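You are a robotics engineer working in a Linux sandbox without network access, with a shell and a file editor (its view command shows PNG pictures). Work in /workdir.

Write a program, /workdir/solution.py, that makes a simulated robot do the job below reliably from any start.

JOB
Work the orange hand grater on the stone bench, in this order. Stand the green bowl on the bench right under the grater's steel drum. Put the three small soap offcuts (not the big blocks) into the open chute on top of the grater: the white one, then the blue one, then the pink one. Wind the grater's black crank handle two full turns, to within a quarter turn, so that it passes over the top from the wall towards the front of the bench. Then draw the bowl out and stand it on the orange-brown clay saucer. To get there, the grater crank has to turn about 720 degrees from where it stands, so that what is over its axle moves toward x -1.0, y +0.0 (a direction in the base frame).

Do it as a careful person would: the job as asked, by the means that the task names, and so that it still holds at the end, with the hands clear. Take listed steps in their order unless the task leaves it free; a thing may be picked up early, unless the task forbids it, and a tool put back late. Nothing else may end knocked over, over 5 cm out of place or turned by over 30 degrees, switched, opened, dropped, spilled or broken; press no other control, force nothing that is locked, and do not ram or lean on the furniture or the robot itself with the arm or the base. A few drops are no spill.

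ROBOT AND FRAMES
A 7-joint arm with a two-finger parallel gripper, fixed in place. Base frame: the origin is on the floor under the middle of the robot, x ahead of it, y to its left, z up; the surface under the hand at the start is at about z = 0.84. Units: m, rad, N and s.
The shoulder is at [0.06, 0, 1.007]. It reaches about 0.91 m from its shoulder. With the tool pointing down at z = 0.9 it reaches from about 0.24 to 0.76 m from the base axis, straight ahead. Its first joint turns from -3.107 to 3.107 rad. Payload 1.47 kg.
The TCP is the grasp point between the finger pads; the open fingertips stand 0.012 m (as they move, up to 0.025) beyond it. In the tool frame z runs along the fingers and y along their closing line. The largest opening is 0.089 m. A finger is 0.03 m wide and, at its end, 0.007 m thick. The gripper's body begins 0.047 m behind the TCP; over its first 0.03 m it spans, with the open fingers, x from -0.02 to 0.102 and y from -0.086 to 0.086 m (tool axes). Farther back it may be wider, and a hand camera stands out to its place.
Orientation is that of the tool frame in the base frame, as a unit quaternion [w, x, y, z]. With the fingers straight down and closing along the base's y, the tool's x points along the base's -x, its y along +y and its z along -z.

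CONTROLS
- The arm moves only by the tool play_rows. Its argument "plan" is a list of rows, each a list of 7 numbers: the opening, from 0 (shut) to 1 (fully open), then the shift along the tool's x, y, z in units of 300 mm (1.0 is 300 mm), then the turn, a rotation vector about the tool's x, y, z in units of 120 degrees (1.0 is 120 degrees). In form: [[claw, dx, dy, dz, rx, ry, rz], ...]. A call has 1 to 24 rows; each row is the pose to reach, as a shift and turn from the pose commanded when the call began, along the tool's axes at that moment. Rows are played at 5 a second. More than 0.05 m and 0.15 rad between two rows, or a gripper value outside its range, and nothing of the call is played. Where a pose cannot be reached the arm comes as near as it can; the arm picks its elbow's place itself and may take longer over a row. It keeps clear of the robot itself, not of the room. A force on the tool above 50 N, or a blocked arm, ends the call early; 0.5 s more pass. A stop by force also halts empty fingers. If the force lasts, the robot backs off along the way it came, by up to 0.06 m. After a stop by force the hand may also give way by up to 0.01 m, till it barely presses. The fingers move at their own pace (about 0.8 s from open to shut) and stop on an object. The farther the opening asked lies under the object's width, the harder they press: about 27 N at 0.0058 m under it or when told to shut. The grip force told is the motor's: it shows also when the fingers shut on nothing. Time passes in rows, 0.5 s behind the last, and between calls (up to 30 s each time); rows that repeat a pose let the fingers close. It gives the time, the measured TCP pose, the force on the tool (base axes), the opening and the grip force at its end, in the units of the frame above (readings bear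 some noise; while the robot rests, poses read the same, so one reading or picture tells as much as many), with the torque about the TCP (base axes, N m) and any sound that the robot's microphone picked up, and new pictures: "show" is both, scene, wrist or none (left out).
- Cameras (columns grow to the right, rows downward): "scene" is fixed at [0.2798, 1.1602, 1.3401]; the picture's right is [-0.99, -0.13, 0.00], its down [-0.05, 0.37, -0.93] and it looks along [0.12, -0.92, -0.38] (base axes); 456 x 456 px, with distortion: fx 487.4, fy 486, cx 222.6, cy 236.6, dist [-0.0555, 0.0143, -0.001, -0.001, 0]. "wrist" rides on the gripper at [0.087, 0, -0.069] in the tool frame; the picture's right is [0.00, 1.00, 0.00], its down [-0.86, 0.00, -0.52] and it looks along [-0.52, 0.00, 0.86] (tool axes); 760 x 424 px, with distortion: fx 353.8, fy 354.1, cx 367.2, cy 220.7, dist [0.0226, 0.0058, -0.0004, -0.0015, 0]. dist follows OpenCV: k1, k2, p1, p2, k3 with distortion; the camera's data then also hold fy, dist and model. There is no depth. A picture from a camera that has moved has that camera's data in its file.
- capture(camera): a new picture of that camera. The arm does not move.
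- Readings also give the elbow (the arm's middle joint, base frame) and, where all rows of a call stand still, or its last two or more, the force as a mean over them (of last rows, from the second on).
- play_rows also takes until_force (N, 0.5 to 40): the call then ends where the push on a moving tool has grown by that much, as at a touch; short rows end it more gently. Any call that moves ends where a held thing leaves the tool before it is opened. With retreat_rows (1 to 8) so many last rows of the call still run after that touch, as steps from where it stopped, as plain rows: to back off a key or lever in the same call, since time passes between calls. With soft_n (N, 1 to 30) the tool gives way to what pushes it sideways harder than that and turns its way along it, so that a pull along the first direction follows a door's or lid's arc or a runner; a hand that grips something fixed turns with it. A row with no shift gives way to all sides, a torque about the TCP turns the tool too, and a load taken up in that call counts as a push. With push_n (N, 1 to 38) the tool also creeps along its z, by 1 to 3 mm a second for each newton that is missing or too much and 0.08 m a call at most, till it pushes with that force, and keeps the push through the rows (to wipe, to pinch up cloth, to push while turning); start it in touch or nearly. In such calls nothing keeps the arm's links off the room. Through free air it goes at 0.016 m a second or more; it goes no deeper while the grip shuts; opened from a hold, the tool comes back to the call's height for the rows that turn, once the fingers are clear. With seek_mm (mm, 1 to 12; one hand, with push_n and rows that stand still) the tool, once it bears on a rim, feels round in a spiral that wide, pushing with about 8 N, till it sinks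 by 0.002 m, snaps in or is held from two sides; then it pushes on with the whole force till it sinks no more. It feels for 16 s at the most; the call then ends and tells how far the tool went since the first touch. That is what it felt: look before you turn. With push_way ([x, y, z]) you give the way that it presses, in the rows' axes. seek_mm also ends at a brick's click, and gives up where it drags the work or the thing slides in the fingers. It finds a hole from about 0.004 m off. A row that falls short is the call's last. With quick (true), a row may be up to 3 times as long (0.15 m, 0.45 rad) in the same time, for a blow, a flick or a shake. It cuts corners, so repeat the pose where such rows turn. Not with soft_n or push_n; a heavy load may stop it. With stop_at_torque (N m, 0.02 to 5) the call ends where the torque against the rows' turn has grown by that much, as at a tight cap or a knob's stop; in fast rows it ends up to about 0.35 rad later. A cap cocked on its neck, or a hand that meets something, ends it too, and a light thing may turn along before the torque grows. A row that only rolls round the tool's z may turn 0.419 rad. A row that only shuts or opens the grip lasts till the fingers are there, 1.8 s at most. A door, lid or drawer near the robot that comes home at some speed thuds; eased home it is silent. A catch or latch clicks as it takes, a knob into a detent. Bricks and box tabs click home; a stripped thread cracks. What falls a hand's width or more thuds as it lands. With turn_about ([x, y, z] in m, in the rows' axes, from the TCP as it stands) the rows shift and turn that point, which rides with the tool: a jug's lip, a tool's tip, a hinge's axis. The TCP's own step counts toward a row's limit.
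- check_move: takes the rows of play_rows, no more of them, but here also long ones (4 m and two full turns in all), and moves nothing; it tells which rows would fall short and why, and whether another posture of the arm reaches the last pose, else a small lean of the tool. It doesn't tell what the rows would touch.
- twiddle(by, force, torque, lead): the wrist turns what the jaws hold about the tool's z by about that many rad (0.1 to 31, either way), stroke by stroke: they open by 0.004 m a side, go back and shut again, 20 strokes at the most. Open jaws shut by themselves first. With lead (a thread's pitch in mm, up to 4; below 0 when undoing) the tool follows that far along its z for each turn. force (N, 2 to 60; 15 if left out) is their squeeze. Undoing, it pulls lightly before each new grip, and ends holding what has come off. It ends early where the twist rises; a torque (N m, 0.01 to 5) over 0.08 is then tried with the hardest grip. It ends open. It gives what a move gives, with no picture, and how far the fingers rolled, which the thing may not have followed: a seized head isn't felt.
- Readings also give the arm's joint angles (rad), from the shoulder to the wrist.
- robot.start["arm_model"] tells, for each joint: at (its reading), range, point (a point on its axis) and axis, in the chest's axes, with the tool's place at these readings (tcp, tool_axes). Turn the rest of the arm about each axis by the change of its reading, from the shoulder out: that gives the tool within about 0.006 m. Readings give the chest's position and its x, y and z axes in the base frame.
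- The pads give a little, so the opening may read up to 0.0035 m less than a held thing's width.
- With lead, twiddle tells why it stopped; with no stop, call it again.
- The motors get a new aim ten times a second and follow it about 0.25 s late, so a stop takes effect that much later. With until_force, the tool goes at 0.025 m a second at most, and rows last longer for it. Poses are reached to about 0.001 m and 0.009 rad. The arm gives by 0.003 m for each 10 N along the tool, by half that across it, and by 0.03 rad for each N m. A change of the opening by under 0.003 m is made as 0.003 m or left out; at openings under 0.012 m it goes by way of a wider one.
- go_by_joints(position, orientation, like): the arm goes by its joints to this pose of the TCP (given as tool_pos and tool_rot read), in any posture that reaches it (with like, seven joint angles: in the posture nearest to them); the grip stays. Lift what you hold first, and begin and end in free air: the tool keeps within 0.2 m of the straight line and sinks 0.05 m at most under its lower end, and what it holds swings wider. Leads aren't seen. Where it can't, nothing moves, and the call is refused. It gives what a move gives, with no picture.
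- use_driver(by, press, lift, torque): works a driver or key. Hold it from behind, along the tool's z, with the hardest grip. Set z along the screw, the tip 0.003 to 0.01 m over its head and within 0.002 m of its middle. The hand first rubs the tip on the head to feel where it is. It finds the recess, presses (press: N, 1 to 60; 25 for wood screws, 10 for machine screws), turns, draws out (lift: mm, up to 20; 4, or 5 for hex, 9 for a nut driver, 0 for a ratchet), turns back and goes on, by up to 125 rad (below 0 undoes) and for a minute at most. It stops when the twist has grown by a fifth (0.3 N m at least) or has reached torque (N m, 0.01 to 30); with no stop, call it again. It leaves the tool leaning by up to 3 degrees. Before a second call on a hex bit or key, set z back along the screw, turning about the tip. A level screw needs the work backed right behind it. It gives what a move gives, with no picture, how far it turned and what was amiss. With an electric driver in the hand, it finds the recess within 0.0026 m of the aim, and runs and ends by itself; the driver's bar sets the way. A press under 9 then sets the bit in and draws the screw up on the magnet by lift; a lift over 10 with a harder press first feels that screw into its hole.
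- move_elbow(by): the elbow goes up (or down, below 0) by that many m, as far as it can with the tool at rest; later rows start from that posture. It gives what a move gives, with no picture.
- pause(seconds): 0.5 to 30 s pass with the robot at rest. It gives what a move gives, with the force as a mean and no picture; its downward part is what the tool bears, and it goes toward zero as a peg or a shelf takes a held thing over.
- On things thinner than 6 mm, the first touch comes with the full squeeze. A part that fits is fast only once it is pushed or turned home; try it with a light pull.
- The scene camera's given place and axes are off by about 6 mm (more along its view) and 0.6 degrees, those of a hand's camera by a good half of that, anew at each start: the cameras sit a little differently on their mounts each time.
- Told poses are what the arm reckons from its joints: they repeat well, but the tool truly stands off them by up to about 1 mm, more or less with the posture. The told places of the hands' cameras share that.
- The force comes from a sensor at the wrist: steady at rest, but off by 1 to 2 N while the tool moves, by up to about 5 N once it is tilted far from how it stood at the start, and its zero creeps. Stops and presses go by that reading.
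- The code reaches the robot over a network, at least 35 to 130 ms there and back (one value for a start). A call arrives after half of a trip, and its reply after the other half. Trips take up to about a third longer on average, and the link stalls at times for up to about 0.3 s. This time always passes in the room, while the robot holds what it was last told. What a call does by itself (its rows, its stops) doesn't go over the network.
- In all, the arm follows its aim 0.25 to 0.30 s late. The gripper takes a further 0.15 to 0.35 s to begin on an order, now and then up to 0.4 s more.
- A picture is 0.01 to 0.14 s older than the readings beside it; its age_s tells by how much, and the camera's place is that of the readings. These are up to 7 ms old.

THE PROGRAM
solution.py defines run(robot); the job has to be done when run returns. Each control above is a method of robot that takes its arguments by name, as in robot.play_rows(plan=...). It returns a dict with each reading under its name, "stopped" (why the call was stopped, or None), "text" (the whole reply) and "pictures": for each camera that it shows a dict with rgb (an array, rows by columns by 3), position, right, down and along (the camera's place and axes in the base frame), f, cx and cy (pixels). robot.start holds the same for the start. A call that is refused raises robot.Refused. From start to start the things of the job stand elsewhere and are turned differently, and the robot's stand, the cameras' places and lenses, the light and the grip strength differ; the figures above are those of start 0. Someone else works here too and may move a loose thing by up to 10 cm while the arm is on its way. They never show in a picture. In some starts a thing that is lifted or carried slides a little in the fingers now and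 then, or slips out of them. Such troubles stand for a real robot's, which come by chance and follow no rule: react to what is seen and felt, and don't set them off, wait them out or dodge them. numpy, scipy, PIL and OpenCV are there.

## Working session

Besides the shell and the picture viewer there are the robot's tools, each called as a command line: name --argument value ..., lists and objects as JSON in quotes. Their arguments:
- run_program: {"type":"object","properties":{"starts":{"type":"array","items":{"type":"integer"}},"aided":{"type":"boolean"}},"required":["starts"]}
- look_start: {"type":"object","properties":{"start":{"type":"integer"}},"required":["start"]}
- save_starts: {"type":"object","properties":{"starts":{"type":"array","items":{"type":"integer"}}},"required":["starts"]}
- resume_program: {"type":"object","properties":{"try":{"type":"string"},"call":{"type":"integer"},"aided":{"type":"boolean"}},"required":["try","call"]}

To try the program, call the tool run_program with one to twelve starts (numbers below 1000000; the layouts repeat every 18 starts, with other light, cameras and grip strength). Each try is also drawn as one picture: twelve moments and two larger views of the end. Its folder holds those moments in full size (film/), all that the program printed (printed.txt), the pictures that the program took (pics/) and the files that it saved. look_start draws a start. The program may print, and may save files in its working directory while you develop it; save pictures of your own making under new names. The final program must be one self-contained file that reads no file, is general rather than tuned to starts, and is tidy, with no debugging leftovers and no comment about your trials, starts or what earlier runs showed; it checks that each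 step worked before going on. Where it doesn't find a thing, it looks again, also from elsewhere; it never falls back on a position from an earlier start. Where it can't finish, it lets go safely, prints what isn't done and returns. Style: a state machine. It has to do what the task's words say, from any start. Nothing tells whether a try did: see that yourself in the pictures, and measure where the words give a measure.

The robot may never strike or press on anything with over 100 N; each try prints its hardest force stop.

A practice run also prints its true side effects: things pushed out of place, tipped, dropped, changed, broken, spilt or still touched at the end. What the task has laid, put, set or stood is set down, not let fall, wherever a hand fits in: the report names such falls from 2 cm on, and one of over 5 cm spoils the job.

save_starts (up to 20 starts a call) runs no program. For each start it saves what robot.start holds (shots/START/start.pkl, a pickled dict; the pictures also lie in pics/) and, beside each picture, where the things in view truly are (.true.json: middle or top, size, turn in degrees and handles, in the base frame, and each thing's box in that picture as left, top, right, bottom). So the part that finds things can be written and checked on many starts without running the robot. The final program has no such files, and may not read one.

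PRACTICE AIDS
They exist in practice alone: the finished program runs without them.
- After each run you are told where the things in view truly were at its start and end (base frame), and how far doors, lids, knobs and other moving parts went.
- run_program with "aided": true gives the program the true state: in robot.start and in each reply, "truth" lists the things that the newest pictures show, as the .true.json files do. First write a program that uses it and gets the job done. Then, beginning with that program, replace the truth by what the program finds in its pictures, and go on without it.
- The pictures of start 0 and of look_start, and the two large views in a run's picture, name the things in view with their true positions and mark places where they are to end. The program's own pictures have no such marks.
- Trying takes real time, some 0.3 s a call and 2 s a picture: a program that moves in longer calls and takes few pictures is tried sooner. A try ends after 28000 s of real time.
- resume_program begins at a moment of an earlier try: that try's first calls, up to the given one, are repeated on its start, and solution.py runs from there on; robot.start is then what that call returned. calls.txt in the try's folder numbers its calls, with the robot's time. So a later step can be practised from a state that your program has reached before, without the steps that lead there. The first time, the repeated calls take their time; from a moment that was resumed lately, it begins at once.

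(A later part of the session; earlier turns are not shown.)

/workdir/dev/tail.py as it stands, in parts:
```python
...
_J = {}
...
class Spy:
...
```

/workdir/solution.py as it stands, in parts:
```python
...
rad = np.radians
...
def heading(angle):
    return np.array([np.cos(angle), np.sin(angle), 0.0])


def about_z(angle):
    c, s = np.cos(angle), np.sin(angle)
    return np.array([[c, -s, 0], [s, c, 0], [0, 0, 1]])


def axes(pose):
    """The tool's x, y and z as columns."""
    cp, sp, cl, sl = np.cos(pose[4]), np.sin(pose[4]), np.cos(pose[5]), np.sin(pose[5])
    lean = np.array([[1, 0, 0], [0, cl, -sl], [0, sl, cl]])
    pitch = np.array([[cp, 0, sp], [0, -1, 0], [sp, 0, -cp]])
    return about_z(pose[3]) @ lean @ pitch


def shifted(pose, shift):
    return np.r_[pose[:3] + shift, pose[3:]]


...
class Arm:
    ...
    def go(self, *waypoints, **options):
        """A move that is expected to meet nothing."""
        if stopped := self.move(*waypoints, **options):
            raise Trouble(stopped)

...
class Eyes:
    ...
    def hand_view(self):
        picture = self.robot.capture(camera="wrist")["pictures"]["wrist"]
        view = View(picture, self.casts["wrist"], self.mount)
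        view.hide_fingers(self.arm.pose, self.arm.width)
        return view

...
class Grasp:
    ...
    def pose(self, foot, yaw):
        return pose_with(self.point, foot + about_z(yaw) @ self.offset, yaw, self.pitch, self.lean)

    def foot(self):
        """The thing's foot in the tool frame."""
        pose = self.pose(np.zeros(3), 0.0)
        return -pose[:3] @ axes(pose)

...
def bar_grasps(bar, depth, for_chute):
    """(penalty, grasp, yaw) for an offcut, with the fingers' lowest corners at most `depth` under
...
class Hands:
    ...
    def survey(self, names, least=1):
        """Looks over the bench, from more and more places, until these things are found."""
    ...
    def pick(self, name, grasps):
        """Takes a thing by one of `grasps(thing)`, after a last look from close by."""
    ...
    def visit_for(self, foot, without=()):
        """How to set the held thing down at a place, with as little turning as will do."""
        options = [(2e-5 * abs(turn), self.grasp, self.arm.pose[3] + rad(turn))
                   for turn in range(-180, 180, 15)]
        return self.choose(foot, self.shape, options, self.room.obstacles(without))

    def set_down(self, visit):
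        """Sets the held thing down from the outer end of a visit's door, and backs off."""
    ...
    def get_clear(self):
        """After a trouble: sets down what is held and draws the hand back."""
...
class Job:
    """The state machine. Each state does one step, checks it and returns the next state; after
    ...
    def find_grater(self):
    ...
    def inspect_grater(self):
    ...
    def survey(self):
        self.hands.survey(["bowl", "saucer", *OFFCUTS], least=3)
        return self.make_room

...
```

```bash
cd /workdir; cat > dev/lg.sh <<'E'
#!/bin/bash
# lg.sh run from to : compact log
sed -n "$2,$3p" /workdir/runs/$1/log.txt | sed 's/ q\[[^]]*\]//; s/  */ /g; s/stopped in row \([0-9]*\): /STOP\1 /; s/the force on the tool changed.*/touch/' | awk '/capture/{ if (ENVIRON["CAP"]) print; next} {print}' | cut -c1-${W:-170}
E
chmod +x dev/lg.sh; grep -n "^== \(feed\|settle\|serve\|check_saucer\|make_room\|place_bowl\|wind\)\|^!! \(feed\|settle\|serve\|place_bowl\)" runs/010_start3/log.txt | cut -c1-120; CAP=1 W=200 dev/lg.sh 010_start3 40 140
```

```text
45:== make_room
52:== place_bowl
70:!! place_bowl Trouble("the fingers didn't close on the bowl as they should")
73:== place_bowl
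111:== feed
126:!! feed Trouble('stopped in row 3: the held thing left the tool; the commanded pose is now the measured one')
131:== feed
177:!! feed Trouble('stopped in row 5: the held thing left the tool; the commanded pose is now the measured one')
182:== feed
224:!! feed Trouble('stopped in row 3: the held thing left the tool; the commanded pose is now the measured one')
229:== feed
275:!! feed Trouble('stopped in row 12: the held thing left the tool; the commanded pose is now the measured one')
280:== feed
311:!! feed Trouble('stopped in row 3: the held thing left the tool; the commanded pose is now the measured one')
316:== feed
348:!! feed Trouble('stopped in row 3: the held thing left the tool; the commanded pose is now the measured one')
353:== feed
392:== settle
405:== feed
428:== settle
441:== feed
460:!! feed Trouble('stopped in row 9: the held thing left the tool; the commanded pose is now the measured one')
465:== feed
501:!! feed Trouble('stopped in row 24: the held thing left the tool; the commanded pose is now the measured one')
 see saucer [-0.244 0.443 0. ] yaw 48 s1.00 h0.013 err 4.5
 see white offcut [-0.2 0.304 0. ] yaw 15 s1.00 h0.016 err 2.1
#20 t42 n13 [ -0.258 -0.255 0.349 -10. 39. -0. ] w0.0889 F[0.2 0.2 0. ] 
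#21 capture wrist bowl[-0.336 0.215 0.03 ]t0 white[-0.201 0.305 0.008]t0 blue[-0.212 -0.124 0.009]t0 pink[-0.307 0.097 0.011]t0 saucer[-0.245 0.447 0.007]t0 crank -0.0
 see blue offcut [-0.213 -0.126 0. ] yaw -19 s1.00 h0.019 err 2.2
== make_room
== choose
 visit [ -0.197 0.305 0.031 195. 22. 0. ] open 0.058 door [-0.197 0.305 0.056] 0.1s
== choose
 visit [ -0.21 -0.127 0.031 161. 22. 0. ] open 0.058 door [-0.21 -0.127 0.056] 0.1s
== choose
 visit [ -0.302 0.096 0.037 187. 22. 0. ] open 0.058 door [-0.302 0.096 0.062] 0.1s
== place_bowl
== pick_bowl
== pick bowl
== choose
 visit [ -0.404 0.213 0.064 90. 0. -19. ] open 0.027 door [-0.404 0.213 0.089] 0.1s
#22 t45 n2 [ -0.258 -0.254 0.349 -10. 39. -0. ] w0.0262 F[-0.1 0.2 -0.2] 
== travel
#23 move_elbow {'by': 0.15} [-0.358 -1.26 -0.389 2.405 -0.614 1.293 0.316] None
#24 t52 n20 [ -0.417 0.17 0.166 81. 4. -17. ] w0.0262 F[-0.1 0.2 0. ] 
#25 t53 n2 [ -0.435 0.213 0.15 90. -0. -19. ] w0.0262 F[-0.3 0.2 0.1] 
#26 capture wrist bowl[-0.336 0.215 0.03 ]t0 white[-0.201 0.305 0.008]t0 blue[-0.212 -0.124 0.009]t0 pink[-0.307 0.097 0.011]t0 saucer[-0.245 0.447 0.007]t0 crank -0.0
 see bowl [-0.336 0.214 0. ] yaw 43 s0.99 h0.06 err 0.6
#27 t56 n2 [ -0.422 0.215 0.106 89. 0. -19. ] w0.0262 F[-0.1 0.1 0. ] 
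#28 t59 n12 [ -0.407 0.214 0.064 90. -0. -19. ] w0.0262 F[0.1 0.1 0. ] 6.0 
#29 t61 n2 [ -0.407 0.214 0.064 90. -0. -19. ] w0.0000 F[ 0.1 0.1 -0.1] 
#30 t62 n2 [ -0.407 0.214 0.064 90. -0. -19. ] w0.0269 F[0. 0.1 0. ] 
!! pick Trouble("the fingers didn't close on the bowl as they should")
!! pick_bowl Trouble("the fingers didn't close on the bowl as they should")
!! place_bowl Trouble("the fingers didn't close on the bowl as they should")
== get_clear
#31 t66 n17 [ -0.434 0.214 0.14 90. -0. -19. ] w0.0269 F[0. 0.2 0.4] 12.0 
== place_bowl
== survey
#32 t71 n19 [-0.234 0. 0.438 0. 25. 0. ] w0.0269 F[-0.4 0. -0.1] 
#33 t73 n2 [-0.234 -0. 0.438 0. 26. -0. ] w0.0889 F[-0.1 0.1 -0.1] 
#34 capture wrist bowl[-0.281 0.269 0.03 ]t0 white[-0.201 0.305 0.008]t0 blue[-0.212 -0.124 0.009]t0 pink[-0.307 0.097 0.011]t0 saucer[-0.245 0.447 0.007]t0 crank -0.0
 see bowl [-0.279 0.265 0. ] yaw 43 s0.92 h0.06 err 4.4
 see saucer [-0.243 0.44 0. ] yaw 50 s1.00 h0.013 err 7.0
 see pink offcut [-0.305 0.094 0. ] yaw 6 s1.00 h0.022 err 3.8
 see blue offcut [-0.212 -0.127 0. ] yaw -19 s1.00 h0.019 err 2.1
 see white offcut [-0.203 0.302 0. ] yaw 16 s0.80 h0.016 err 4.0
== pick_bowl
== pick bowl
== choose
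 visit [ -0.351 0.265 0.064 90. 0. -19. ] open 0.027 door [-0.351 0.265 0.089] 0.1s
#35 t77 n2 [-0.234 -0. 0.438 0. 26. -0. ] w0.0262 F[-0.1 -0.1 -0.1] 
== travel
#36 t81 n19 [ -0.382 0.266 0.15 90. -0. -19. ] w0.0262 F[-0.3 0.3 0.2] 
#37 capture wrist bowl[-0.281 0.269 0.03 ]t0 white[-0.201 0.305 0.008]t0 blue[-0.212 -0.124 0.009]t0 pink[-0.307 0.097 0.011]t0 saucer[-0.245 0.447 0.007]t0 crank -0.0
 see bowl [-0.282 0.27 0. ] yaw 44 s0.99 h0.06 err 0.7
 see pink offcut [-0.306 0.097 0. ] yaw 8 s0.75 h0.022 err 1.0
#38 t84 n2 [ -0.367 0.27 0.106 90. -0. -19. ] w0.0262 F[0.1 0.5 0.2] 
#39 t86 n11 [ -0.353 0.269 0.064 90. -0. -19. ] w0.0262 F[0. 0.1 0.2] 6.0 
#40 t88 n2 [ -0.353 0.269 0.064 90. -0. -19. ] w0.0063 F[-0.2 0.2 0.1] 
#41 t89 n3 [ -0.354 0.27 0.089 90. 0. -19. ] w0.0063 F[ 0.1 0.2 -0.3] 
== choose
 visit [ -0.101 0. 0.064 90. 0. -19. ] open 0.027 door [-0.161 0. 0.089] 0.1s
== travel
#42 t93 n14 [ -0.16 -0.001 0.089 90. -0. -19. ] w0.0063 F[-0.2 0. -0.6] 
== set_down
#43 t96 n12 [ -0.102 0.001 0.079 90. -0. -19. ] w0.0063 F[-0.3 0.2 -0.3] 6.0 
#44 t99 n14 [ -0.101 0.001 0.063 89. -0. -19. ] w0.0063 F[-0.6 0.5 1. ] 3.0 STOP11 touch
#45 t100 n2 [ -0.101 0.001 0.063 89. -0. -19. ] w0.0269 F[-0.1 0.2 0.2] 
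#46 t102 n3 [ -0.111 0.001 0.091 89. -0. -19. ] w0.0269 F[-0.4 -0.1 -0.1] 
#47 t103 n2 [ -0.131 -0. 0.149 90. 0. -19. ] w0.0269 F[-0.2 0. -0.3] 
== bowl_is_placed 0.01
#48 capture wrist bowl[-0.028 0. 0.03 ]t0 white[-0.201 0.305 0.008]t0 blue[-0.212 -0.124 0.009]t0 pink[-0.307 0.097 0.011]t0 saucer[-0.245 0.447 0.007]t0 crank -0.0
 see bowl [-0.03 -0. 0. ] yaw 45 s0.99 h0.06 err 2.1
 see blue offcut [-0.213 -0.127 0. ] yaw -18 s0.81 h0.019 err 3.0
== feed
== pick white offcut
== choose
 visit [ -0.197 0.305 0.031 195. 22. 0. ] open 0.058 door [-0.197 0.305 0.056] 0.1s
== travel
#49 t109 n20 [ -0.164 0.313 0.114 195. 22. -0. ] w0.0269 F[-0.8 -0.1 0.3] 
#50 t110 n2 [ -0.165 0.314 0.114 195. 22. -0. ] w0.0581 F[-0.6 -0.1 0.2] 
#51 capture wrist bowl[-0.028 0. 0.03 ]t0 white[-0.201 0.305 0.008]t0 blue[-0.212 -0.124 0.009]t0 pink[-0.307 0.097 0.011]t0 saucer[-0.245 0.447 0.007]t0 crank -0.0
 see white offcut [-0.2 0.304 0. ] yaw 15 s1.00 h0.016 err 1.8
 see saucer [-0.244 0.443 0. ] yaw 49 s0.94 h0.013 err 4.5
#52 t112 n2 [ -0.181 0.309 0.073 195. 22. 0. ] w0.0581 F[-0.5 0.2 -0.1] 
#53 t116 n12 [ -0.197 0.306 0.031 195. 22. 0. ] w0.0581 F[-0.7 -0.3 0.1] 6.0 
#54 t117 n2 [ -0.197 0.306 0.031 195. 22. -0. ] w0.0339 F[-0.5 0.2 0. ] 
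#55 t118 n3 [ -0.197 0.304 0.056 195. 22. -0. ] w0.0000 F[-0.4 0.1 -0.2] STOP3 the held thing left the tool; the commanded pose is 
!! pick Trouble('STOP3 the held thing left the tool; the commanded pose is now the measured one')
!! feed Trouble('STOP3 the held thing left the tool; the commanded pose is now the measured one')
== get_clear
#56 t119 n2 [ -0.197 0.304 0.056 195. 22. -0. ] w0.0000 F[-0.4 0.1 0. ] 
#57 t121 n2 [ -0.197 0.304 0.056 195. 22. -0. ] w0.0581 F[-0.5 0.1 0. ] 
#58 t125 n16 [ -0.169 0.311 0.131 195. 22. -0. ] w0.0581 F[-0.6 0.3 0. ] 12.0 
== feed
== look_in_chute white offcut
#59 t130 n21 [-0.17 0.089 0.281 56. 29. -0. ] w0.0581 F[-0.5 -0.1 -0.4] 
#60 t134 n12 [-0.039 0. 0.335 0. 31. -0. ] w0.0581 F[-0.2 -0.1 -0.1] 
#61 t136 n2 [-0.038 0. 0.334 0. 31. -0. ] w0.0889 F[-0.2 0. 0.2] 
#62 capture wrist bowl[-0.028 0. 0.03 ]t0 white[-0.2 0.305 0.008]t0 blue[-0.212 -0.124 0.009]t0 pink[-0.307 0.097 0.011]t0 saucer[-0.245 0.447 0.007]t0 crank -0.0
#63 t138 n2 [-0.058 -0. 0.334 -0. 43. 0. ] w0.0889 F[-0.2 -0.1 -0.2] 
#64 capture wrist bowl[-0.028 0. 0.03 ]t0 white[-0.2 0.305 0.008]t0 blue[-0.212 -0.124 0.009]t0 pink[-0.307 0.097 0.011]t0 saucer[-0.245 0.447 0.007]t0 crank -0.0
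#65 t139 n4 [-0.078 -0.028 0.362 20. 51. 0. ] w0.0889 F[-0.1 0. 0. ] 
#66 capture wrist bowl[-0.028 0. 0.03 ]t0 white[-0.2 0.305 0.008]t0 blue[-0.212 -0.124 0.009]t0 pink[-0.307 0.097 0.011]t0 saucer[-0.245 0.447 0.007]t0 crank -0.0
```

```bash
cd /workdir; awk '/== pick (white|blue|pink)/{f=1} /== get_clear|== settle/{f=0} f' runs/010_start3/log.txt | grep -v "^==\|see saucer\|see bowl" | sed 's/ q\[[^]]*\]//; s/  */ /g; s/bowl\[[^]]*\]t[0-9]*//; s/saucer.*crank.*//; s/the commanded.*//; s/stopped in row/STOP/' | cut -c1-170 | tail -n +12 | head -120; grep -n "left the tool" -B8 -A12 runs/010_start1/log.txt | sed 's/ q\[[^]]*\]//; s/  */ /g' | cut -c1-190 | head -50
```

```text
#67 t141 n7 [-0.234 -0. 0.438 -0. 26. -0. ] w0.0889 F[-0.2 -0.1 -0.2] 
#68 capture wrist  white[-0.2 0.305 0.008]t0 blue[-0.212 -0.124 0.009]t0 pink[-0.307 0.097 0.011]t0 
 see pink offcut [-0.305 0.095 0. ] yaw 6 s1.00 h0.022 err 3.4
 see blue offcut [-0.212 -0.126 0. ] yaw -18 s1.00 h0.019 err 1.6
 see white offcut [-0.2 0.299 0. ] yaw 15 s0.99 h0.034 err 6.4
 visit [-0.204 0.298 0.047 15. 22. 0. ] open 0.04 door [-0.204 0.298 0.072] 0.1s
#69 t146 n2 [-0.234 0. 0.438 -0. 25. -0. ] w0.0395 F[-0.2 -0.1 -0.1] 
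#70 t149 n11 [-0.237 0.291 0.13 16. 22. -0. ] w0.0395 F[0.1 0. 0.1] 
#71 capture wrist  white[-0.2 0.305 0.008]t0 blue[-0.212 -0.124 0.009]t0 pink[-0.307 0.097 0.011]t0 
 see white offcut [-0.199 0.304 0. ] yaw 15 s1.00 h0.016 err 1.6
 visit [ -0.196 0.305 0.031 195. 22. 0. ] open 0.058 door [-0.196 0.305 0.056] 0.1s
#72 t156 n20 [ -0.178 0.308 0.118 159. 22. -1. ] w0.0395 F[-0.3 0. -0.2] 
#73 t157 n5 [ -0.164 0.314 0.115 195. 22. 0. ] w0.0395 F[-0.5 -0.3 0. ] 
#74 t159 n2 [ -0.164 0.314 0.115 195. 22. 0. ] w0.0584 F[-0.4 -0.1 0.1] 
#75 capture wrist  white[-0.2 0.305 0.008]t0 blue[-0.212 -0.124 0.009]t0 pink[-0.307 0.097 0.011]t0 
 see white offcut [-0.199 0.304 0. ] yaw 15 s1.00 h0.016 err 1.7
#76 t162 n2 [ -0.18 0.308 0.072 195. 22. 0. ] w0.0584 F[-0.4 -0.4 0.2] 
#77 t165 n12 [ -0.197 0.305 0.031 195. 22. -0. ] w0.0584 F[-0.3 -0.2 -0.1] 6.0 
#78 t167 n2 [ -0.197 0.305 0.031 195. 22. -0. ] w0.0339 F[-0.3 -0.1 -0.1] 
#79 t168 n3 [ -0.196 0.305 0.057 194. 22. 0. ] w0.0339 F[-0.5 0.2 -0.8] 
#80 t170 n24 [ -0.172 0.283 0.088 172. 22. -0. ] w0.0115 F[-0.2 0. -0.3] STOP 5: the held thing left the tool; 
!! travel Trouble('STOP 5: the held thing left the tool; 
!! drop_in_chute Trouble('STOP 5: the held thing left the tool; 
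!! feed Trouble('STOP 5: the held thing left the tool; 
#92 t191 n7 [-0.233 0.001 0.439 0. 25. -0. ] w0.0889 F[-0.2 -0.5 -0.1] 
#93 capture wrist  white[-0.188 0.293 0.008]t0 blue[-0.212 -0.124 0.009]t0 pink[-0.307 0.097 0.011]t0 
 see pink offcut [-0.306 0.095 0. ] yaw 5 s1.00 h0.022 err 3.0
 see blue offcut [-0.212 -0.126 0. ] yaw -19 s1.00 h0.019 err 1.4
 see white offcut [-0.189 0.288 0. ] yaw 6 s1.00 h0.034 err 5.0
 visit [ -0.185 0.289 0.047 186. 22. 0. ] open 0.04 door [-0.185 0.289 0.072] 0.1s
#94 t196 n2 [-0.232 0.001 0.438 0. 25. -0. ] w0.0399 F[-0.2 -0.4 -0.2] 
#95 t200 n20 [ -0.169 0.225 0.203 143. 23. -0. ] w0.0399 F[-0.3 -0.5 -0.2] 
#96 t202 n6 [ -0.152 0.293 0.13 185. 22. 0. ] w0.0399 F[-0.3 -0.3 0.2] 
#97 capture wrist  white[-0.188 0.293 0.008]t0 blue[-0.212 -0.124 0.009]t0 pink[-0.307 0.097 0.011]t0 
 see white offcut [-0.187 0.292 0. ] yaw 5 s1.00 h0.016 err 1.9
 visit [ -0.183 0.292 0.031 185. 22. 0. ] open 0.058 door [-0.183 0.292 0.056] 0.1s
#98 t205 n1 [ -0.15 0.296 0.114 185. 22. 0. ] w0.0399 F[-0.5 -0.4 0.2] 
#99 t206 n2 [ -0.15 0.295 0.115 185. 22. 0. ] w0.0581 F[-0.5 -0.3 -0.1] 
#100 capture wrist  white[-0.188 0.293 0.008]t0 blue[-0.212 -0.124 0.009]t0 pink[-0.307 0.097 0.011]t0 
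 see white offcut [-0.187 0.292 0. ] yaw 5 s1.00 h0.016 err 1.8
#101 t209 n2 [ -0.166 0.294 0.073 185. 22. -0. ] w0.0581 F[-0.1 -0.2 0. ] 
#102 t212 n12 [ -0.184 0.293 0.031 185. 22. -0. ] w0.0581 F[-0.7 -0.5 -0.3] 6.0 
#103 t214 n2 [ -0.184 0.292 0.031 185. 22. -0. ] w0.0339 F[-0.6 -0.6 0. ] 
#104 t216 n3 [ -0.183 0.292 0.057 186. 22. 0. ] w0.0000 F[-0.5 -0.4 -0.3] STOP 3: the held thing left the tool; 
!! pick Trouble('STOP 3: the held thing left the tool; 
!! feed Trouble('STOP 3: the held thing left the tool; 
#116 t237 n7 [-0.233 -0. 0.437 -0. 26. 0. ] w0.0886 F[-0.4 -1. -0.6] 
#117 capture wrist  white[-0.187 0.293 0.008]t0 blue[-0.212 -0.124 0.009]t0 pink[-0.307 0.097 0.011]t0 
 see pink offcut [-0.306 0.095 0. ] yaw 6 s1.00 h0.022 err 2.8
 see blue offcut [-0.212 -0.126 0. ] yaw -19 s1.00 h0.019 err 1.5
 see white offcut [-0.188 0.287 0. ] yaw 5 s1.00 h0.034 err 5.4
 visit [ -0.184 0.288 0.047 185. 22. 0. ] open 0.04 door [-0.184 0.288 0.072] 0.1s
#118 t241 n2 [-0.233 -0.001 0.437 -0. 26. 0. ] w0.0399 F[-0.3 -0.7 -0.4] 
#119 t246 n20 [ -0.171 0.223 0.202 142. 23. -0. ] w0.0399 F[-0.3 -0.5 -0.5] 
#120 t248 n6 [ -0.151 0.29 0.13 185. 22. 0. ] w0.0399 F[-0.7 -0.4 -0.3] 
#121 capture wrist  white[-0.187 0.293 0.008]t0 blue[-0.212 -0.124 0.009]t0 pink[-0.307 0.097 0.011]t0 
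 see white offcut [-0.186 0.292 0. ] yaw 5 s1.00 h0.016 err 1.4
 visit [ -0.183 0.292 0.031 185. 22. 0. ] open 0.058 door [-0.183 0.292 0.056] 0.1s
#122 t251 n1 [ -0.15 0.296 0.114 185. 22. -0. ] w0.0399 F[-0.8 -0.5 -0.4] 
#123 t252 n2 [ -0.15 0.296 0.114 185. 22. -0. ] w0.0581 F[-0.9 -0.6 -0.4] 
#124 capture wrist  white[-0.187 0.293 0.008]t0 blue[-0.212 -0.124 0.009]t0 pink[-0.307 0.097 0.011]t0 
 see white offcut [-0.186 0.292 0. ] yaw 5 s1.00 h0.016 err 1.5
#125 t255 n2 [ -0.166 0.293 0.074 185. 22. -0. ] w0.0581 F[-0.5 -0.4 -0.1] 
#126 t258 n12 [ -0.183 0.292 0.03 185. 22. 0. ] w0.0581 F[-0.6 -0.5 -0.4] 6.0 
#127 t260 n2 [ -0.183 0.292 0.03 185. 22. 0. ] w0.0339 F[-0.5 -0.6 -0.3] 
#128 t261 n3 [ -0.183 0.292 0.057 185. 22. -0. ] w0.0339 F[-0.3 -0.4 -1.1] 
#129 t264 n24 [ -0.121 0.234 0.149 122. 22. -0. ] w0.0000 F[-0.1 -0.8 -0.1] STOP 12: the held thing left the tool; 
!! travel Trouble('STOP 12: the held thing left the tool; 
!! drop_in_chute Trouble('STOP 12: the held thing left the tool; 
!! feed Trouble('STOP 12: the held thing left the tool; 
#140 t282 n7 [-0.233 0. 0.438 0. 25. 0. ] w0.0889 F[ 0.2 -0.3 -0.6] 
#141 capture wrist  white[-0.133 0.25 0.008]t0 blue[-0.212 -0.124 0.009]t0 pink[-0.307 0.097 0.011]t0 
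 see pink offcut [-0.306 0.095 0. ] yaw 5 s1.00 h0.022 err 2.7
 see blue offcut [-0.212 -0.126 0. ] yaw -19 s1.00 h0.019 err 1.4
 see white offcut [-0.133 0.248 0. ] yaw -46 s1.00 h0.016 err 1.4
 visit [ -0.131 0.246 0.031 134. 22. 0. ] open 0.058 door [-0.131 0.246 0.056] 0.1s
#142 t287 n2 [-0.232 0. 0.438 -0. 25. 0. ] w0.0577 F[-0.1 -0.7 -0.5] 
#143 t291 n19 [ -0.107 0.221 0.115 134. 22. 0. ] w0.0577 F[-0.4 -0.5 -0.6] 
#144 capture wrist  white[-0.133 0.25 0.008]t0 blue[-0.212 -0.124 0.009]t0 pink[-0.307 0.097 0.011]t0 
 see white offcut [-0.132 0.248 0. ] yaw -45 s1.00 h0.016 err 1.5
#145 t294 n2 [ -0.119 0.234 0.073 135. 22. -0. ] w0.0577 F[-0.5 -0.7 -0.6] 
#146 t297 n12 [ -0.131 0.247 0.031 136. 22. -0. ] w0.0577 F[-0.1 -0.4 -0.4] 6.0 
#147 t299 n2 [ -0.131 0.247 0.031 136. 22. -0. ] w0.0339 F[ 0. -0.5 -0.4] 
#148 t300 n3 [ -0.13 0.246 0.057 135. 22. 0. ] w0.0000 F[-0.1 -0.4 -0.5] STOP 3: the held thing left the tool; 
!! pick Trouble('STOP 3: the held thing left the tool; 
!! feed Trouble('STOP 3: the held thing left the tool; 
#160 t323 n7 [-0.234 0.001 0.437 -0. 26. 0. ] w0.0886 F[-0.1 -0.6 -0.3] 
#161 capture wrist  white[-0.133 0.248 0.008]t0 blue[-0.212 -0.124 0.009]t0 pink[-0.307 0.097 0.011]t0 
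 see pink offcut [-0.305 0.095 0. ] yaw 7 s1.00 h0.022 err 2.9
 see blue offcut [-0.212 -0.126 0. ] yaw -19 s1.00 h0.019 err 1.7
 see white offcut [-0.133 0.247 0. ] yaw -45 s1.00 h0.016 err 1.7
 visit [ -0.13 0.244 0.031 135. 22. 0. ] open 0.058 door [-0.13 0.244 0.056] 0.1s
#162 t327 n2 [-0.234 0.001 0.437 -0. 25. 0. ] w0.0577 F[-0.1 -0.6 -0.2] 
#163 t332 n19 [ -0.109 0.221 0.115 135. 22. 0. ] w0.0577 F[-0.2 -0.6 0.1] 
#164 capture wrist  white[-0.133 0.248 0.008]t0 blue[-0.212 -0.124 0.009]t0 pink[-0.307 0.097 0.011]t0 
 see white offcut [-0.132 0.247 0. ] yaw -45 s1.00 h0.016 err 1.7
#165 t334 n2 [ -0.118 0.232 0.073 135. 22. 0. ] w0.0577 F[-0.2 -0.4 0.1] 
#166 t337 n12 [ -0.129 0.245 0.031 135. 22. 0. ] w0.0577 F[-0.1 -0.5 -0.2] 6.0 
#167 t340 n2 [ -0.129 0.245 0.031 135. 22. 0. ] w0.0339 F[ 0.1 -0.5 -0.1] 
#168 t341 n3 [ -0.129 0.245 0.057 135. 22. -0. ] w0.0231 F[-0.1 -0.2 -0.2] STOP 3: the held thing left the tool; 
!! pick Trouble('STOP 3: the held thing left the tool; 
!! feed Trouble('STOP 3: the held thing left the tool; 
#180 t362 n7 [-0.233 -0. 0.439 0. 26. -0. ] w0.0889 F[-0.1 -0.5 -0.2] 
#181 capture wrist  white[-0.133 0.249 0.008]t0 blue[-0.212 -0.124 0.009]t0 pink[-0.307 0.097 0.011]t0 
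 see pink offcut [-0.305 0.095 0. ] yaw 6 s1.00 h0.022 err 3.2
 see blue offcut [-0.212 -0.126 0. ] yaw -19 s1.00 h0.019 err 1.5
 see white offcut [-0.133 0.247 0. ] yaw -46 s1.00 h0.016 err 2.1
 visit [ -0.131 0.245 0.031 134. 22. 0. ] open 0.058 door [-0.131 0.245 0.056] 0.1s
#182 t366 n2 [-0.232 -0. 0.439 -0. 25. -0. ] w0.0577 F[ 0. -0.4 -0.2] 
#183 t371 n19 [ -0.108 0.22 0.115 134. 22. 0. ] w0.0577 F[-0.3 -0.7 -0.4] 
#184 capture wrist  white[-0.133 0.249 0.008]t0 blue[-0.212 -0.124 0.009]t0 pink[-0.307 0.097 0.011]t0 
 see white offcut [-0.133 0.247 0. ] yaw -45 s1.00 h0.016 err 1.8
#185 t373 n2 [ -0.119 0.234 0.072 135. 22. 0. ] w0.0577 F[ 0.1 -0.1 -0.2] 
#186 t376 n12 [ -0.131 0.244 0.032 135. 22. 0. ] w0.0577 F[-0.1 -0.1 -0.2] 6.0 
#187 t378 n2 [ -0.131 0.244 0.031 135. 22. 0. ] w0.0339 F[ 0.1 0. -0.1] 
#188 t379 n3 [ -0.131 0.245 0.056 135. 22. -0. ] w0.0339 F[ 0.1 0.1 -0.7] 
#189 t385 n24 [-0.002 0.129 0.327 -0. 22. -0. ] w0.0339 F[ 0.1 -0.2 -0.8] 
#190 t386 n6 [-0.004 0.015 0.325 -0. 22. 0. ] w0.0339 F[ 0.2 -0.3 -1.2] 
#191 t388 n2 [-0.003 0.015 0.319 -0. 22. 0. ] w0.0339 F[ 0.2 -0.2 -0.8] 3.0 
#192 t393 n23 [-0.003 0.016 0.28 0. 22. 0. ] w0.0339 F[-0.1 -0.1 0.1] 3.0 STOP 23: the force on the tool changed by as much as was ask 
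187- see pink offcut [-0.191 -0.394 0. ] yaw -12 s0.97 h0.022 err 0.8
188-#98 t200 n2 [ -0.201 -0.391 0.08 -12. 12. 0. ] w0.0580 F[-0.1 0.2 0.1] 
189-#99 t203 n12 [ -0.192 -0.394 0.036 -12. 12. -0. ] w0.0580 F[0.3 0. 0.1] 6.0 
190-#100 t204 n2 [ -0.192 -0.394 0.036 -12. 12. -0. ] w0.0340 F[-0.1 0. 0.2] 
191-#101 t206 n3 [ -0.193 -0.393 0.061 -11. 12. 0. ] w0.0340 F[ 0. 0. -0.4] 
192-== drop_in_chute 0.0
193-== travel
194-#102 move_elbow {'by': 0.15} [ 0.29 -0.3 -0.747 2.541 -0.253 0.634 -0.073] None
195:#103 t212 n24 [-0.032 -0.165 0.329 -1. 21. -0. ] w0.0000 F[ 0. -0.2 0.4] stopped in row 24: the held thing left the tool; the commanded pose is 
196:!! travel Trouble('stopped in row 24: the held thing left the tool; the commanded pose is now the measured one')
197:!! drop_in_chute Trouble('stopped in row 24: the held thing left the tool; the commanded pose is now the measured one')
198:!! feed Trouble('stopped in row 24: the held thing left the tool; the commanded pose is now the measured one')
199-== get_clear
200-#104 t213 n2 [-0.032 -0.165 0.329 -1. 21. -0. ] w0.0000 F[0. 0. 0.1] 
201-#105 t215 n2 [-0.032 -0.165 0.329 -1. 21. -0. ] w0.0576 F[ 0.2 -0.2 0. ] 
202-#106 t219 n17 [-0.06 -0.164 0.404 -1. 21. -0. ] w0.0572 F[ 0.2 -0.1 -0.1] 12.0 
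203-== feed
204-== look_in_chute pink offcut
205-#107 t220 n5 [-0.038 -0. 0.335 0. 31. -0. ] w0.0576 F[ 0.4 -0.1 0.4] 
206-#108 t222 n2 [-0.039 -0. 0.335 0. 31. -0. ] w0.0884 F[0.2 0. 0. ] 
207-#109 capture wrist bowl[-0.028 0. 0.03 ]t0 white[0.01 0.036 0.255]t9 blue[-0.009 -0.036 0.256]t9 pink[-0.043 -0.191 0.011]t0 saucer[-0.271 0.2 0.007]t0 crank -0.0
208-#110 t223 n2 [-0.058 0. 0.334 -0. 43. 0. ] w0.0884 F[ 0.4 -0.1 0.2] 
209-#111 capture wrist bowl[-0.028 0. 0.03 ]t0 white[0.01 0.036 0.255]t9 blue[-0.009 -0.036 0.256]t9 pink[-0.043 -0.191 0.011]t0 saucer[-0.271 0.2 0.007]t0 crank -0.0
210-#112 t225 n4 [-0.078 -0.029 0.362 20. 51. -0. ] w0.0884 F[ 0.1 -0.6 -0.2] 
```

```bash
cd /workdir; cat > dev/ex5.py <<'E'

def run(robot):
    job = _J['job'] = Job(Spy(robot)); job.find_grater(); job.inspect_grater(); job.survey()
    h, arm = job.hands, job.arm
    def rel(name):
        job.eyes.hand_view(); t = job.robot.fresh.get(name)
        if not t: return None
        return np.r_[1000 * (np.array(t['centre']) - arm.pose[:3]) @ about_z(arm.pose[3]), t.get('tilt', 0)].round(1)
    for k in range(12):
        name = ('white offcut', 'pink offcut')[k % 2]; pitch = (22, 0)[k // 2 % 2]
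        def grasps(bar):
            for p, g, y in bar_grasps(bar, 0.02, False):
                if abs(g.pitch - rad(pitch)) < 0.01 and g.twist == 0: yield p, g, y
        out = []
        try:
            h.pick(name, grasps); p0 = arm.pose; out.append(rel(name))
            for d in (0.05, 0, 0.05, 0):
                arm.go(shifted(p0, (0, 0, d * 0.4) - d * heading(job.room.grater.yaw + np.pi / 2)), step=0.01); out.append(rel(name))
            h.set_down(h.visit_for(np.r_[(p0[:3] + axes(p0) @ h.grasp.foot())[:2], job.room.grater.origin[2]]))
            res = 'ok'
        except Trouble as e:
            res = str(e)[:45]; h.get_clear(); job.eyes.tumbled.clear()
        print(name[:5], pitch, res, 'grip', arm.reading['grasp_force'], *out)
E
cat src/*.py dev/tail.py dev/ex5.py > solution.py
```

```text
(no output)
```

run_program --starts '[3,21]' --aided true

```text
start 3: the program ran to its end; ended at 530 s after 288 calls; force stops 0; side effects: none; picture: runs/011_start3/film.png
truly, at the start (base frame, m): grating bowl middle [0.441, 0.101, 0.87], turned 134.0 degrees; grater bowl spot top [0.506, -0.266, 0.84], turned 45.0 degrees; soap offcut middle [0.6, 0.07, 0.848], turned 150.0 degrees; grater chute top [0.527, -0.287, 1.089], turned 45.0 degrees; soap offcut middle [0.288, -0.226, 0.849], turned -64.0 degrees; soap offcut middle [0.378, -0.002, 0.851], turned 142.0 degrees; grater crank middle [0.525, -0.296, 1.04], turned to -0.0 degrees (shut 0.0, open 360.0); drip dish middle [0.669, 0.201, 0.847], turned -151.0 degrees
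truly, at the end (base frame, m): grating bowl middle [0.534, 0.128, 0.87], turned 133.0 degrees; grater bowl spot top [0.506, -0.266, 0.84], turned 45.0 degrees; soap offcut middle [0.601, 0.07, 0.848], turned 150.0 degrees; soap offcut middle [0.288, -0.226, 0.849], turned -64.0 degrees; soap offcut middle [0.379, 0.002, 0.851], turned 96.0 degrees; grater crank middle [0.525, -0.296, 1.04], turned to -0.0 degrees (shut 0.0, open 360.0); drip dish middle [0.669, 0.201, 0.847], turned -151.0 degrees; right soap bench drawer middle [0.466, -0.056, 0.725], slid to 0.0 (shut 0.0, open 0.321); powder pot middle [0.089, -0.287, 0.88], turned 45.0 degrees
truly, parts that move: grater crank turns from 0 (shut) to 360 (open) degrees: -0 at the start, -0 to -0 on the way, -0 at the end; doser gate lever turns from 0 (shut) to 60 (open) degrees: -0 at the start, -0 to -0 on the way, -0 at the end; doser lever turns from 0 (shut) to 46 (open) degrees: -0 at the start, -0 to -0 on the way, -0 at the end; soap press lever turns from 0 (shut) to 82 (open) degrees: -0 at the start, -0 to -0 on the way, -0 at the end; melter valve turns from 0 (shut) to 90 (open) degrees: 0 at the start, 0 to 0 on the way, 0 at the end; right soap bench drawer slides from 0 (shut) to 321 (open) mm: 0 at the start, 0 to 0 on the way, 0 at the end
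white 22 ok grip 0.0 [  4.3  -1.4 -22.8   0. ] [  4.5  -0.8 -23.2   0. ] [  4.2  -0.9 -23.    0. ] [  4.5  -0.6 -23.1   0. ] [  4.5  -1.1 -22.7   0. ]
pink  22 ok grip 0.0 [  6.7  -1.3 -21.2   0. ] [  5.9  -0.9 -20.1   0. ] [  6.2  -0.4 -20.8   0. ] [  6.1  -0.7 -20.8   0. ] [  6.5  -0.9 -21.    0. ]
white 0 the white offcut can't be seen grip 0.0
pink  0 ok grip 0.0 [  1.3  -0.  -15.9   1. ] [  1.5  -0.7 -15.6   1. ] [  2.1  -0.4 -15.9   1. ] [  1.8  -1.  -15.8   1. ] [  1.3  -0.3 -15.9   0. ]
white 22 the white offcut can't be seen grip 0.0
pink  22 ok grip 0.0 [  4.5  -1.2 -19.8   0. ] [  3.9  -0.3 -20.1   0. ] [  4.8  -1.1 -20.5   0. ] [  4.3  -1.  -20.1   0. ] [  4.5  -0.2 -20.6   0. ]
white 0 the white offcut can't be seen grip 0.1
pink  0 ok grip 0.0 [  1.5  -0.1 -15.9   0. ] [  1.6  -0.5 -16.1   0. ] [  1.3  -1.1 -15.5   0. ] [  1.1  -0.7 -16.1   0. ] [  1.2  -0.3 -16.    0. ]
white 22 stopped in row 9: the arm was blocked (arm ne grip 0.1
pink  22 ok grip 0.1 [  3.9  -0.8 -20.4   0. ] [  4.4  -0.7 -20.1   0. ] [  3.9  -0.  -19.9   0. ] [  3.4   0.  -19.7   0. ] [  3.9  -0.3 -20.2   0. ]
white 0 the white offcut can't be seen grip 0.1
pink  0 ok grip 0.0 [  0.4  -1.  -16.2   1. ] [  0.4  -0.8 -16.5   1. ] [  0.9  -0.5 -16.6   1. ] [  0.3  -0.8 -15.6   0. ] [  0.5  -1.1 -16.6   0. ]

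start 21: the program ran to its end; ended at 388 s after 262 calls; force stops 0; side effects: none; picture: runs/011_start21/film.png
truly, at the start (base frame, m): grating bowl middle [0.441, 0.101, 0.87], turned 134.0 degrees; grater bowl spot top [0.506, -0.266, 0.84], turned 45.0 degrees; soap offcut middle [0.6, 0.07, 0.848], turned 150.0 degrees; grater chute top [0.527, -0.287, 1.089], turned 45.0 degrees; soap offcut middle [0.288, -0.226, 0.849], turned -64.0 degrees; soap offcut middle [0.378, -0.002, 0.851], turned 142.0 degrees; grater crank middle [0.525, -0.296, 1.04], turned to -0.0 degrees (shut 0.0, open 360.0); drip dish middle [0.669, 0.201, 0.847], turned -151.0 degrees; doser gate lever middle [0.314, -0.476, 1.092], turned to -0.0 degrees (shut 0.0, open 60.0); doser lever middle [0.29, -0.618, 1.203], turned to -0.0 degrees (shut 0.0, open 46.0)
truly, at the end (base frame, m): grating bowl middle [0.441, 0.101, 0.87], turned 134.0 degrees; grater bowl spot top [0.506, -0.266, 0.84], turned 45.0 degrees; soap offcut middle [0.576, 0.047, 0.848], turned 147.0 degrees; soap offcut middle [0.288, -0.226, 0.849], turned -64.0 degrees; soap offcut middle [0.375, -0.014, 0.851], turned 97.0 degrees; grater crank middle [0.525, -0.296, 1.04], turned to -0.0 degrees (shut 0.0, open 360.0); drip dish middle [0.669, 0.201, 0.847], turned -151.0 degrees; right soap bench drawer middle [0.466, -0.056, 0.725], slid to 0.0 (shut 0.0, open 0.321); powder pot middle [0.089, -0.287, 0.88], turned 45.0 degrees
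truly, parts that move: grater crank turns from 0 (shut) to 360 (open) degrees: -0 at the start, -0 to -0 on the way, -0 at the end; doser gate lever turns from 0 (shut) to 60 (open) degrees: -0 at the start, -0 to -0 on the way, -0 at the end; doser lever turns from 0 (shut) to 46 (open) degrees: -0 at the start, -0 to -0 on the way, -0 at the end; soap press lever turns from 0 (shut) to 82 (open) degrees: -0 at the start, -0 to -0 on the way, -0 at the end; melter valve turns from 0 (shut) to 90 (open) degrees: 0 at the start, 0 to 0 on the way, 0 at the end; right soap bench drawer slides from 0 (shut) to 321 (open) mm: 0 at the start, 0 to 0 on the way, 0 at the end
white 22 ok grip 0.0 [  2.6   0.5 -22.9   1. ] [  2.9   0.4 -23.6   1. ] [  3.3   0.6 -23.1   1. ] [  3.7  -0.7 -24.    1. ] [  2.7  -0.  -27.4   2. ]
pink  22 ok grip 0.1 [  0.    0.  -20.3   1. ] [ -0.7  -0.1 -20.4   1. ] [ -0.4  -0.1 -19.6   1. ] [ -0.3  -0.6 -20.6   1. ] [ -0.8   0.3 -20.6   1. ]
white 0 ok grip 0.2 [  0.1  -0.3 -19.2   1. ] [ -0.4  -0.3 -18.9   1. ] [  0.4   0.1 -18.6   1. ] [  0.2  -0.1 -18.8   0. ] [  0.   -0.2 -18.7   1. ]
pink  0 ok grip 0.0 [  0.6  -0.3 -15.6   0. ] [ -0.1  -0.1 -16.2   0. ] [  0.7  -1.  -16.    1. ] [ -0.3  -0.7 -16.    0. ] [ -0.2   0.1 -16.1   0. ]
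white 22 ok grip 0.1 [  4.    0.7 -22.7   0. ] [  4.4  -0.  -22.8   0. ] [  4.3  -0.2 -22.8   0. ] [  3.8  -0.1 -23.5   0. ] [  4.3   0.2 -23.8   0. ]
pink  22 ok grip 0.1 [  1.9   0.3 -19.7   0. ] [  1.9   0.  -19.6   0. ] [  2.   -0.7 -19.8   0. ] [  1.7  -0.4 -20.    0. ] [  1.8  -0.7 -21.2   0. ]
white 0 ok grip 0.0 [  0.6  -0.1 -18.8   1. ] [  0.3  -0.3 -18.3   1. ] [  0.2   0.8 -19.5   1. ] [  0.5  -0.1 -18.8   0. ] [  1.1   0.2 -19.7   0. ]
pink  0 ok grip 0.1 [ -0.8  -0.  -16.8   0. ] [  0.1  -0.6 -17.4   0. ] [ -0.8  -0.3 -16.4   0. ] [ -0.4  -1.1 -16.1   0. ] [ -0.4  -0.7 -16.7   0. ]
white 22 stopped in row 6: the held thing left the too grip 0.0 [  3.3   0.2 -22.4   0. ]
pink  22 stopped in row 5: the held thing left the too grip 0.0 [  3.1   0.1 -20.5   0. ]
white 0 ok grip 0.1 [  0.9   0.3 -18.9   0. ] [  0.4  -0.3 -19.2   0. ] [  0.7   0.1 -19.5   0. ] [  0.9  -0.3 -19.1   0. ] [  1.1   0.2 -18.5   0. ]
pink  0 ok grip 0.1 [ -0.1   0.1 -16.2   0. ] [  0.1  -0.2 -16.    0. ] [  0.1  -0.9 -16.2   0. ] [  0.5  -0.7 -16.2   0. ] [ -0.1  -0.1 -16.3   0. ]
```

```bash
cd /workdir; grep -n "blocked" -B14 -A5 runs/011_start3/log.txt | grep -v capture | cut -c1-210 | head -40; echo; CAP=1 W=150 dev/lg.sh 011_start3 45 110
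```

```text
333-   see pink offcut [-0.307  0.097  0.   ] yaw -40 s1.00 h0.022 err 3.4
334-   see blue offcut [-0.212 -0.126  0.   ] yaw -19 s1.00 h0.019 err 1.7
335-#211 t388 n8 [-0.284  0.255  0.302 25.    43.     0.   ] w0.0889 F[ 0.3 -0.3 -0.7] q[-0.31 -0.61  0.55  2.31 -0.14  0.73  0.68]   
337-   see bowl [-0.288  0.298  0.   ] yaw 47 s1.00 h0.06 err 2.2
338-   see saucer [-0.244  0.443  0.   ] yaw 48 s1.00 h0.013 err 4.4
339-#213 t394 n13 [ -0.256  -0.254   0.348 -10.     39.     -0.   ] w0.0889 F[ 0.  -0.4 -0.4] q[-0.38 -1.25 -0.39  2.41 -0.6   1.27  0.3 ]   
341-   see blue offcut [-0.213 -0.127  0.   ] yaw -19 s1.00 h0.019 err 2.2
342-#215 move_elbow {'by': 0.15} [-0.38  -1.25  -0.389  2.414 -0.599  1.269  0.298] None
343-#216 move_elbow {'by': 0.15} [-0.38  -1.25  -0.389  2.414 -0.599  1.269  0.298] None
344-#217 t402 n13 [ -0.182   0.205   0.189 -25.     66.      0.   ] w0.0889 F[-0.1 -0.4 -0.5] q[-0.5   0.05  0.94  2.14 -1.2   1.43  2.17]   
346-   see blue offcut [-0.213 -0.129  0.   ] yaw -19 s0.82 h0.019 err 4.7
347:#219 t406 n11 [-0.183 -0.09   0.187 11.    66.    -0.   ] w0.0889 F[ 1.3 -0.3 -0.9] q[-0.31 -1.17 -0.84  3.02 -1.86  0.2   1.11]  stopped in row 9: the arm was blocked (arm near the robot's body); the 
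348:!! survey Trouble("stopped in row 9: the arm was blocked (arm near the robot's body); the commanded pose is now the measured one")
349:!! pick Trouble("stopped in row 9: the arm was blocked (arm near the robot's body); the commanded pose is now the measured one")
350-== get_clear
351-#220 t408 n17 [-0.208 -0.094  0.199 11.    66.    -0.   ] w0.0889 F[ 0.4 -0.6 -0.5] q[-0.21 -1.72 -0.96  3.16 -1.57  0.68  0.66] 12.0  
352-== pick pink offcut
353-== choose
354-   visit [ -0.305   0.095   0.031 140.     22.      0.   ] open 0.058 door [-0.305  0.095  0.056] 0.1s

== pick white offcut
== choose
 visit [ -0.197 0.305 0.031 196. 22. 0. ] open 0.058 door [-0.197 0.305 0.056] 0.1s
#22 t46 n2 [ -0.254 -0.256 0.345 -10. 39. 0. ] w0.0581 F[0.1 0.1 0. ] 
== travel
#23 move_elbow {'by': 0.15} [-0.382 -1.25 -0.401 2.417 -0.597 1.26 0.297] None
#24 t52 n20 [ -0.196 0.125 0.191 127. 28. 0. ] w0.0581 F[-0.1 -0.1 0. ] 
#25 t55 n10 [ -0.165 0.315 0.116 196. 22. -0. ] w0.0581 F[-0.3 0.5 -0.4] 
#26 capture wrist bowl[-0.336 0.215 0.03 ]t0 white[-0.202 0.305 0.008]t0 blue[-0.212 -0.124 0.009]t0 pink[-0.307 0.097 0.011]t0 saucer[-0.246 0.447 0.
 see white offcut [-0.2 0.305 0. ] yaw 15 s1.00 h0.016 err 2.1
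 see saucer [-0.243 0.443 0. ] yaw 45 s0.97 h0.013 err 4.1
#27 t57 n2 [ -0.18 0.309 0.073 195. 22. 0. ] w0.0581 F[-0.2 -0.3 0. ] 
#28 t60 n12 [ -0.197 0.305 0.031 195. 22. -0. ] w0.0581 F[-0.2 0.1 0. ] 6.0 
#29 t62 n2 [ -0.196 0.305 0.031 195. 22. 0. ] w0.0339 F[-0.2 0.1 0.3] 
#30 t63 n3 [ -0.196 0.306 0.057 195. 22. 0. ] w0.0339 F[-0.2 0.3 -0.6] 
#31 capture wrist bowl[-0.336 0.215 0.03 ]t0 white[-0.201 0.306 0.034]t0 blue[-0.212 -0.124 0.009]t0 pink[-0.307 0.097 0.011]t0 saucer[-0.246 0.447 0.
#32 t65 n6 [ -0.197 0.256 0.076 195. 22. 0. ] w0.0339 F[-0.2 0.4 -0.3] 
#33 capture wrist bowl[-0.336 0.215 0.03 ]t0 white[-0.201 0.256 0.053]t0 blue[-0.212 -0.124 0.009]t0 pink[-0.307 0.097 0.011]t0 saucer[-0.246 0.447 0.
#34 t67 n6 [ -0.196 0.306 0.057 195. 22. 0. ] w0.0339 F[-0.2 0. -0.4] 
#35 capture wrist bowl[-0.336 0.215 0.03 ]t0 white[-0.2 0.305 0.034]t0 blue[-0.212 -0.124 0.009]t0 pink[-0.307 0.097 0.011]t0 saucer[-0.246 0.447 0.00
#36 t69 n6 [ -0.196 0.256 0.077 195. 22. -0. ] w0.0339 F[-0.3 0.1 -0.1] 
#37 capture wrist bowl[-0.336 0.215 0.03 ]t0 white[-0.201 0.255 0.054]t0 blue[-0.212 -0.124 0.009]t0 pink[-0.307 0.097 0.011]t0 saucer[-0.246 0.447 0.
#38 t71 n6 [ -0.196 0.306 0.057 195. 22. 0. ] w0.0339 F[-0.5 -0.1 -0.3] 
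#39 capture wrist bowl[-0.336 0.215 0.03 ]t0 white[-0.201 0.306 0.034]t0 blue[-0.212 -0.124 0.009]t0 pink[-0.307 0.097 0.011]t0 saucer[-0.246 0.447 0.
== choose
 visit [ -0.196 0.306 0.031 195. 22. 0. ] open 0.058 door [-0.196 0.306 0.056] 0.1s
== set_down
#40 t72 n3 [ -0.196 0.305 0.046 195. 22. 0. ] w0.0339 F[-0.3 0.3 -0.4] 6.0 
#41 t75 n14 [ -0.196 0.306 0.031 195. 22. 0. ] w0.0339 F[-0.1 0.4 0.6] 3.0 STOP11 touch
#42 t77 n2 [ -0.196 0.306 0.031 195. 22. 0. ] w0.0581 F[-0.1 0.4 0.3] 
#43 t78 n3 [ -0.186 0.309 0.059 195. 22. 0. ] w0.0581 F[-0.2 0.2 0.1] 
#44 t79 n2 [ -0.164 0.314 0.114 195. 22. -0. ] w0.0581 F[-0.6 0.3 -0.1] 
== pick pink offcut
== choose
 visit [ -0.303 0.094 0.031 155. 22. 0. ] open 0.074 door [-0.303 0.094 0.056] 0.1s
== travel
#45 move_elbow {'by': 0.15} [ 2.997 -0.719 -2.889 1.052 0.051 1.707 -2.545] None
#46 t84 n7 [ -0.272 0.079 0.114 155. 22. -0. ] w0.0581 F[-0.4 0.1 0.3] 
#47 t85 n2 [ -0.272 0.08 0.114 155. 22. -0. ] w0.0738 F[0. 0.1 0.2] 
#48 capture wrist bowl[-0.289 0.3 0.03 ]t0 white[-0.201 0.306 0.008]t0 blue[-0.212 -0.124 0.009]t0 pink[-0.307 0.097 0.011]t0 saucer[-0.246 0.447 0.00
 see pink offcut [-0.306 0.096 0. ] yaw 7 s1.00 h0.022 err 1.3
#49 t87 n2 [ -0.289 0.088 0.073 155. 22. -0. ] w0.0738 F[-0.2 0.3 0.2] 
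#50 t90 n12 [ -0.303 0.095 0.031 154. 22. -0. ] w0.0738 F[-0.1 0.1 0.2] 6.0 
#51 t92 n2 [ -0.303 0.095 0.032 154. 22. -0. ] w0.0339 F[-0.3 0.2 0.6] 
#52 t93 n3 [ -0.303 0.095 0.056 154. 22. -0. ] w0.0339 F[-0.2 0.1 -0.4] 
#53 capture wrist bowl[-0.289 0.3 0.03 ]t0 white[-0.201 0.306 0.008]t0 blue[-0.212 -0.124 0.009]t0 pink[-0.309 0.099 0.035]t0 saucer[-0.246 0.447 0.00
#54 t95 n6 [ -0.304 0.044 0.076 154. 22. -0. ] w0.0339 F[-0.1 0.2 -0.4] 
#55 capture wrist bowl[-0.289 0.3 0.03 ]t0 white[-0.201 0.306 0.008]t0 blue[-0.212 -0.124 0.009]t0 pink[-0.309 0.048 0.056]t0 saucer[-0.246 0.447 0.00
#56 t97 n6 [ -0.303 0.096 0.056 154. 22. -0. ] w0.0339 F[-0.4 0. -0.4] 
#57 capture wrist bowl[-0.289 0.3 0.03 ]t0 white[-0.201 0.306 0.008]t0 blue[-0.212 -0.124 0.009]t0 pink[-0.309 0.099 0.035]t0 saucer[-0.246 0.447 0.00
#58 t99 n6 [ -0.303 0.045 0.077 154. 22. 0. ] w0.0339 F[-0.2 0.3 -0.6] 
#59 capture wrist bowl[-0.289 0.3 0.03 ]t0 white[-0.201 0.306 0.008]t0 blue[-0.212 -0.124 0.009]t0 pink[-0.309 0.048 0.056]t0 saucer[-0.246 0.447 0.00
#60 t102 n6 [ -0.303 0.095 0.056 154. 22. -0. ] w0.0339 F[-0.3 0.2 -0.2] 
#61 capture wrist bowl[-0.289 0.3 0.03 ]t0 white[-0.201 0.306 0.008]t0 blue[-0.212 -0.124 0.009]t0 pink[-0.309 0.099 0.035]t0 saucer[-0.246 0.447 0.00
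== choose
 visit [ -0.304 0.094 0.031 139. 22. 0. ] open 0.074 door [-0.304 0.094 0.056] 0.1s
== set_down
#62 t103 n3 [ -0.303 0.093 0.047 139. 22. -0. ] w0.0339 F[ 0.1 0.2 -0.3] 6.0 
#63 t106 n14 [ -0.303 0.094 0.032 140. 22. 0. ] w0.0339 F[-0.6 0.1 0.3] 3.0 STOP10 touch
#64 t107 n2 [ -0.303 0.094 0.032 140. 22. 0. ] w0.0738 F[-0.4 0. 0. ] 
#65 t108 n3 [ -0.294 0.086 0.06 140. 22. 0. ] w0.0738 F[-0.4 0.2 -0.2] 
#66 t110 n2 [ -0.278 0.072 0.114 139. 22. -0. ] w0.0738 F[-0.6 0.1 0.2] 
== pick white offcut
== choose
 visit [ -0.199 0.305 0.027 195. 0. 0. ] open 0.058 door [-0.199 0.305 0.052] 0.1s
#67 t111 n2 [ -0.278 0.072 0.114 139. 22. 0. ] w0.0581 F[-0.4 0.1 0. ] 
```

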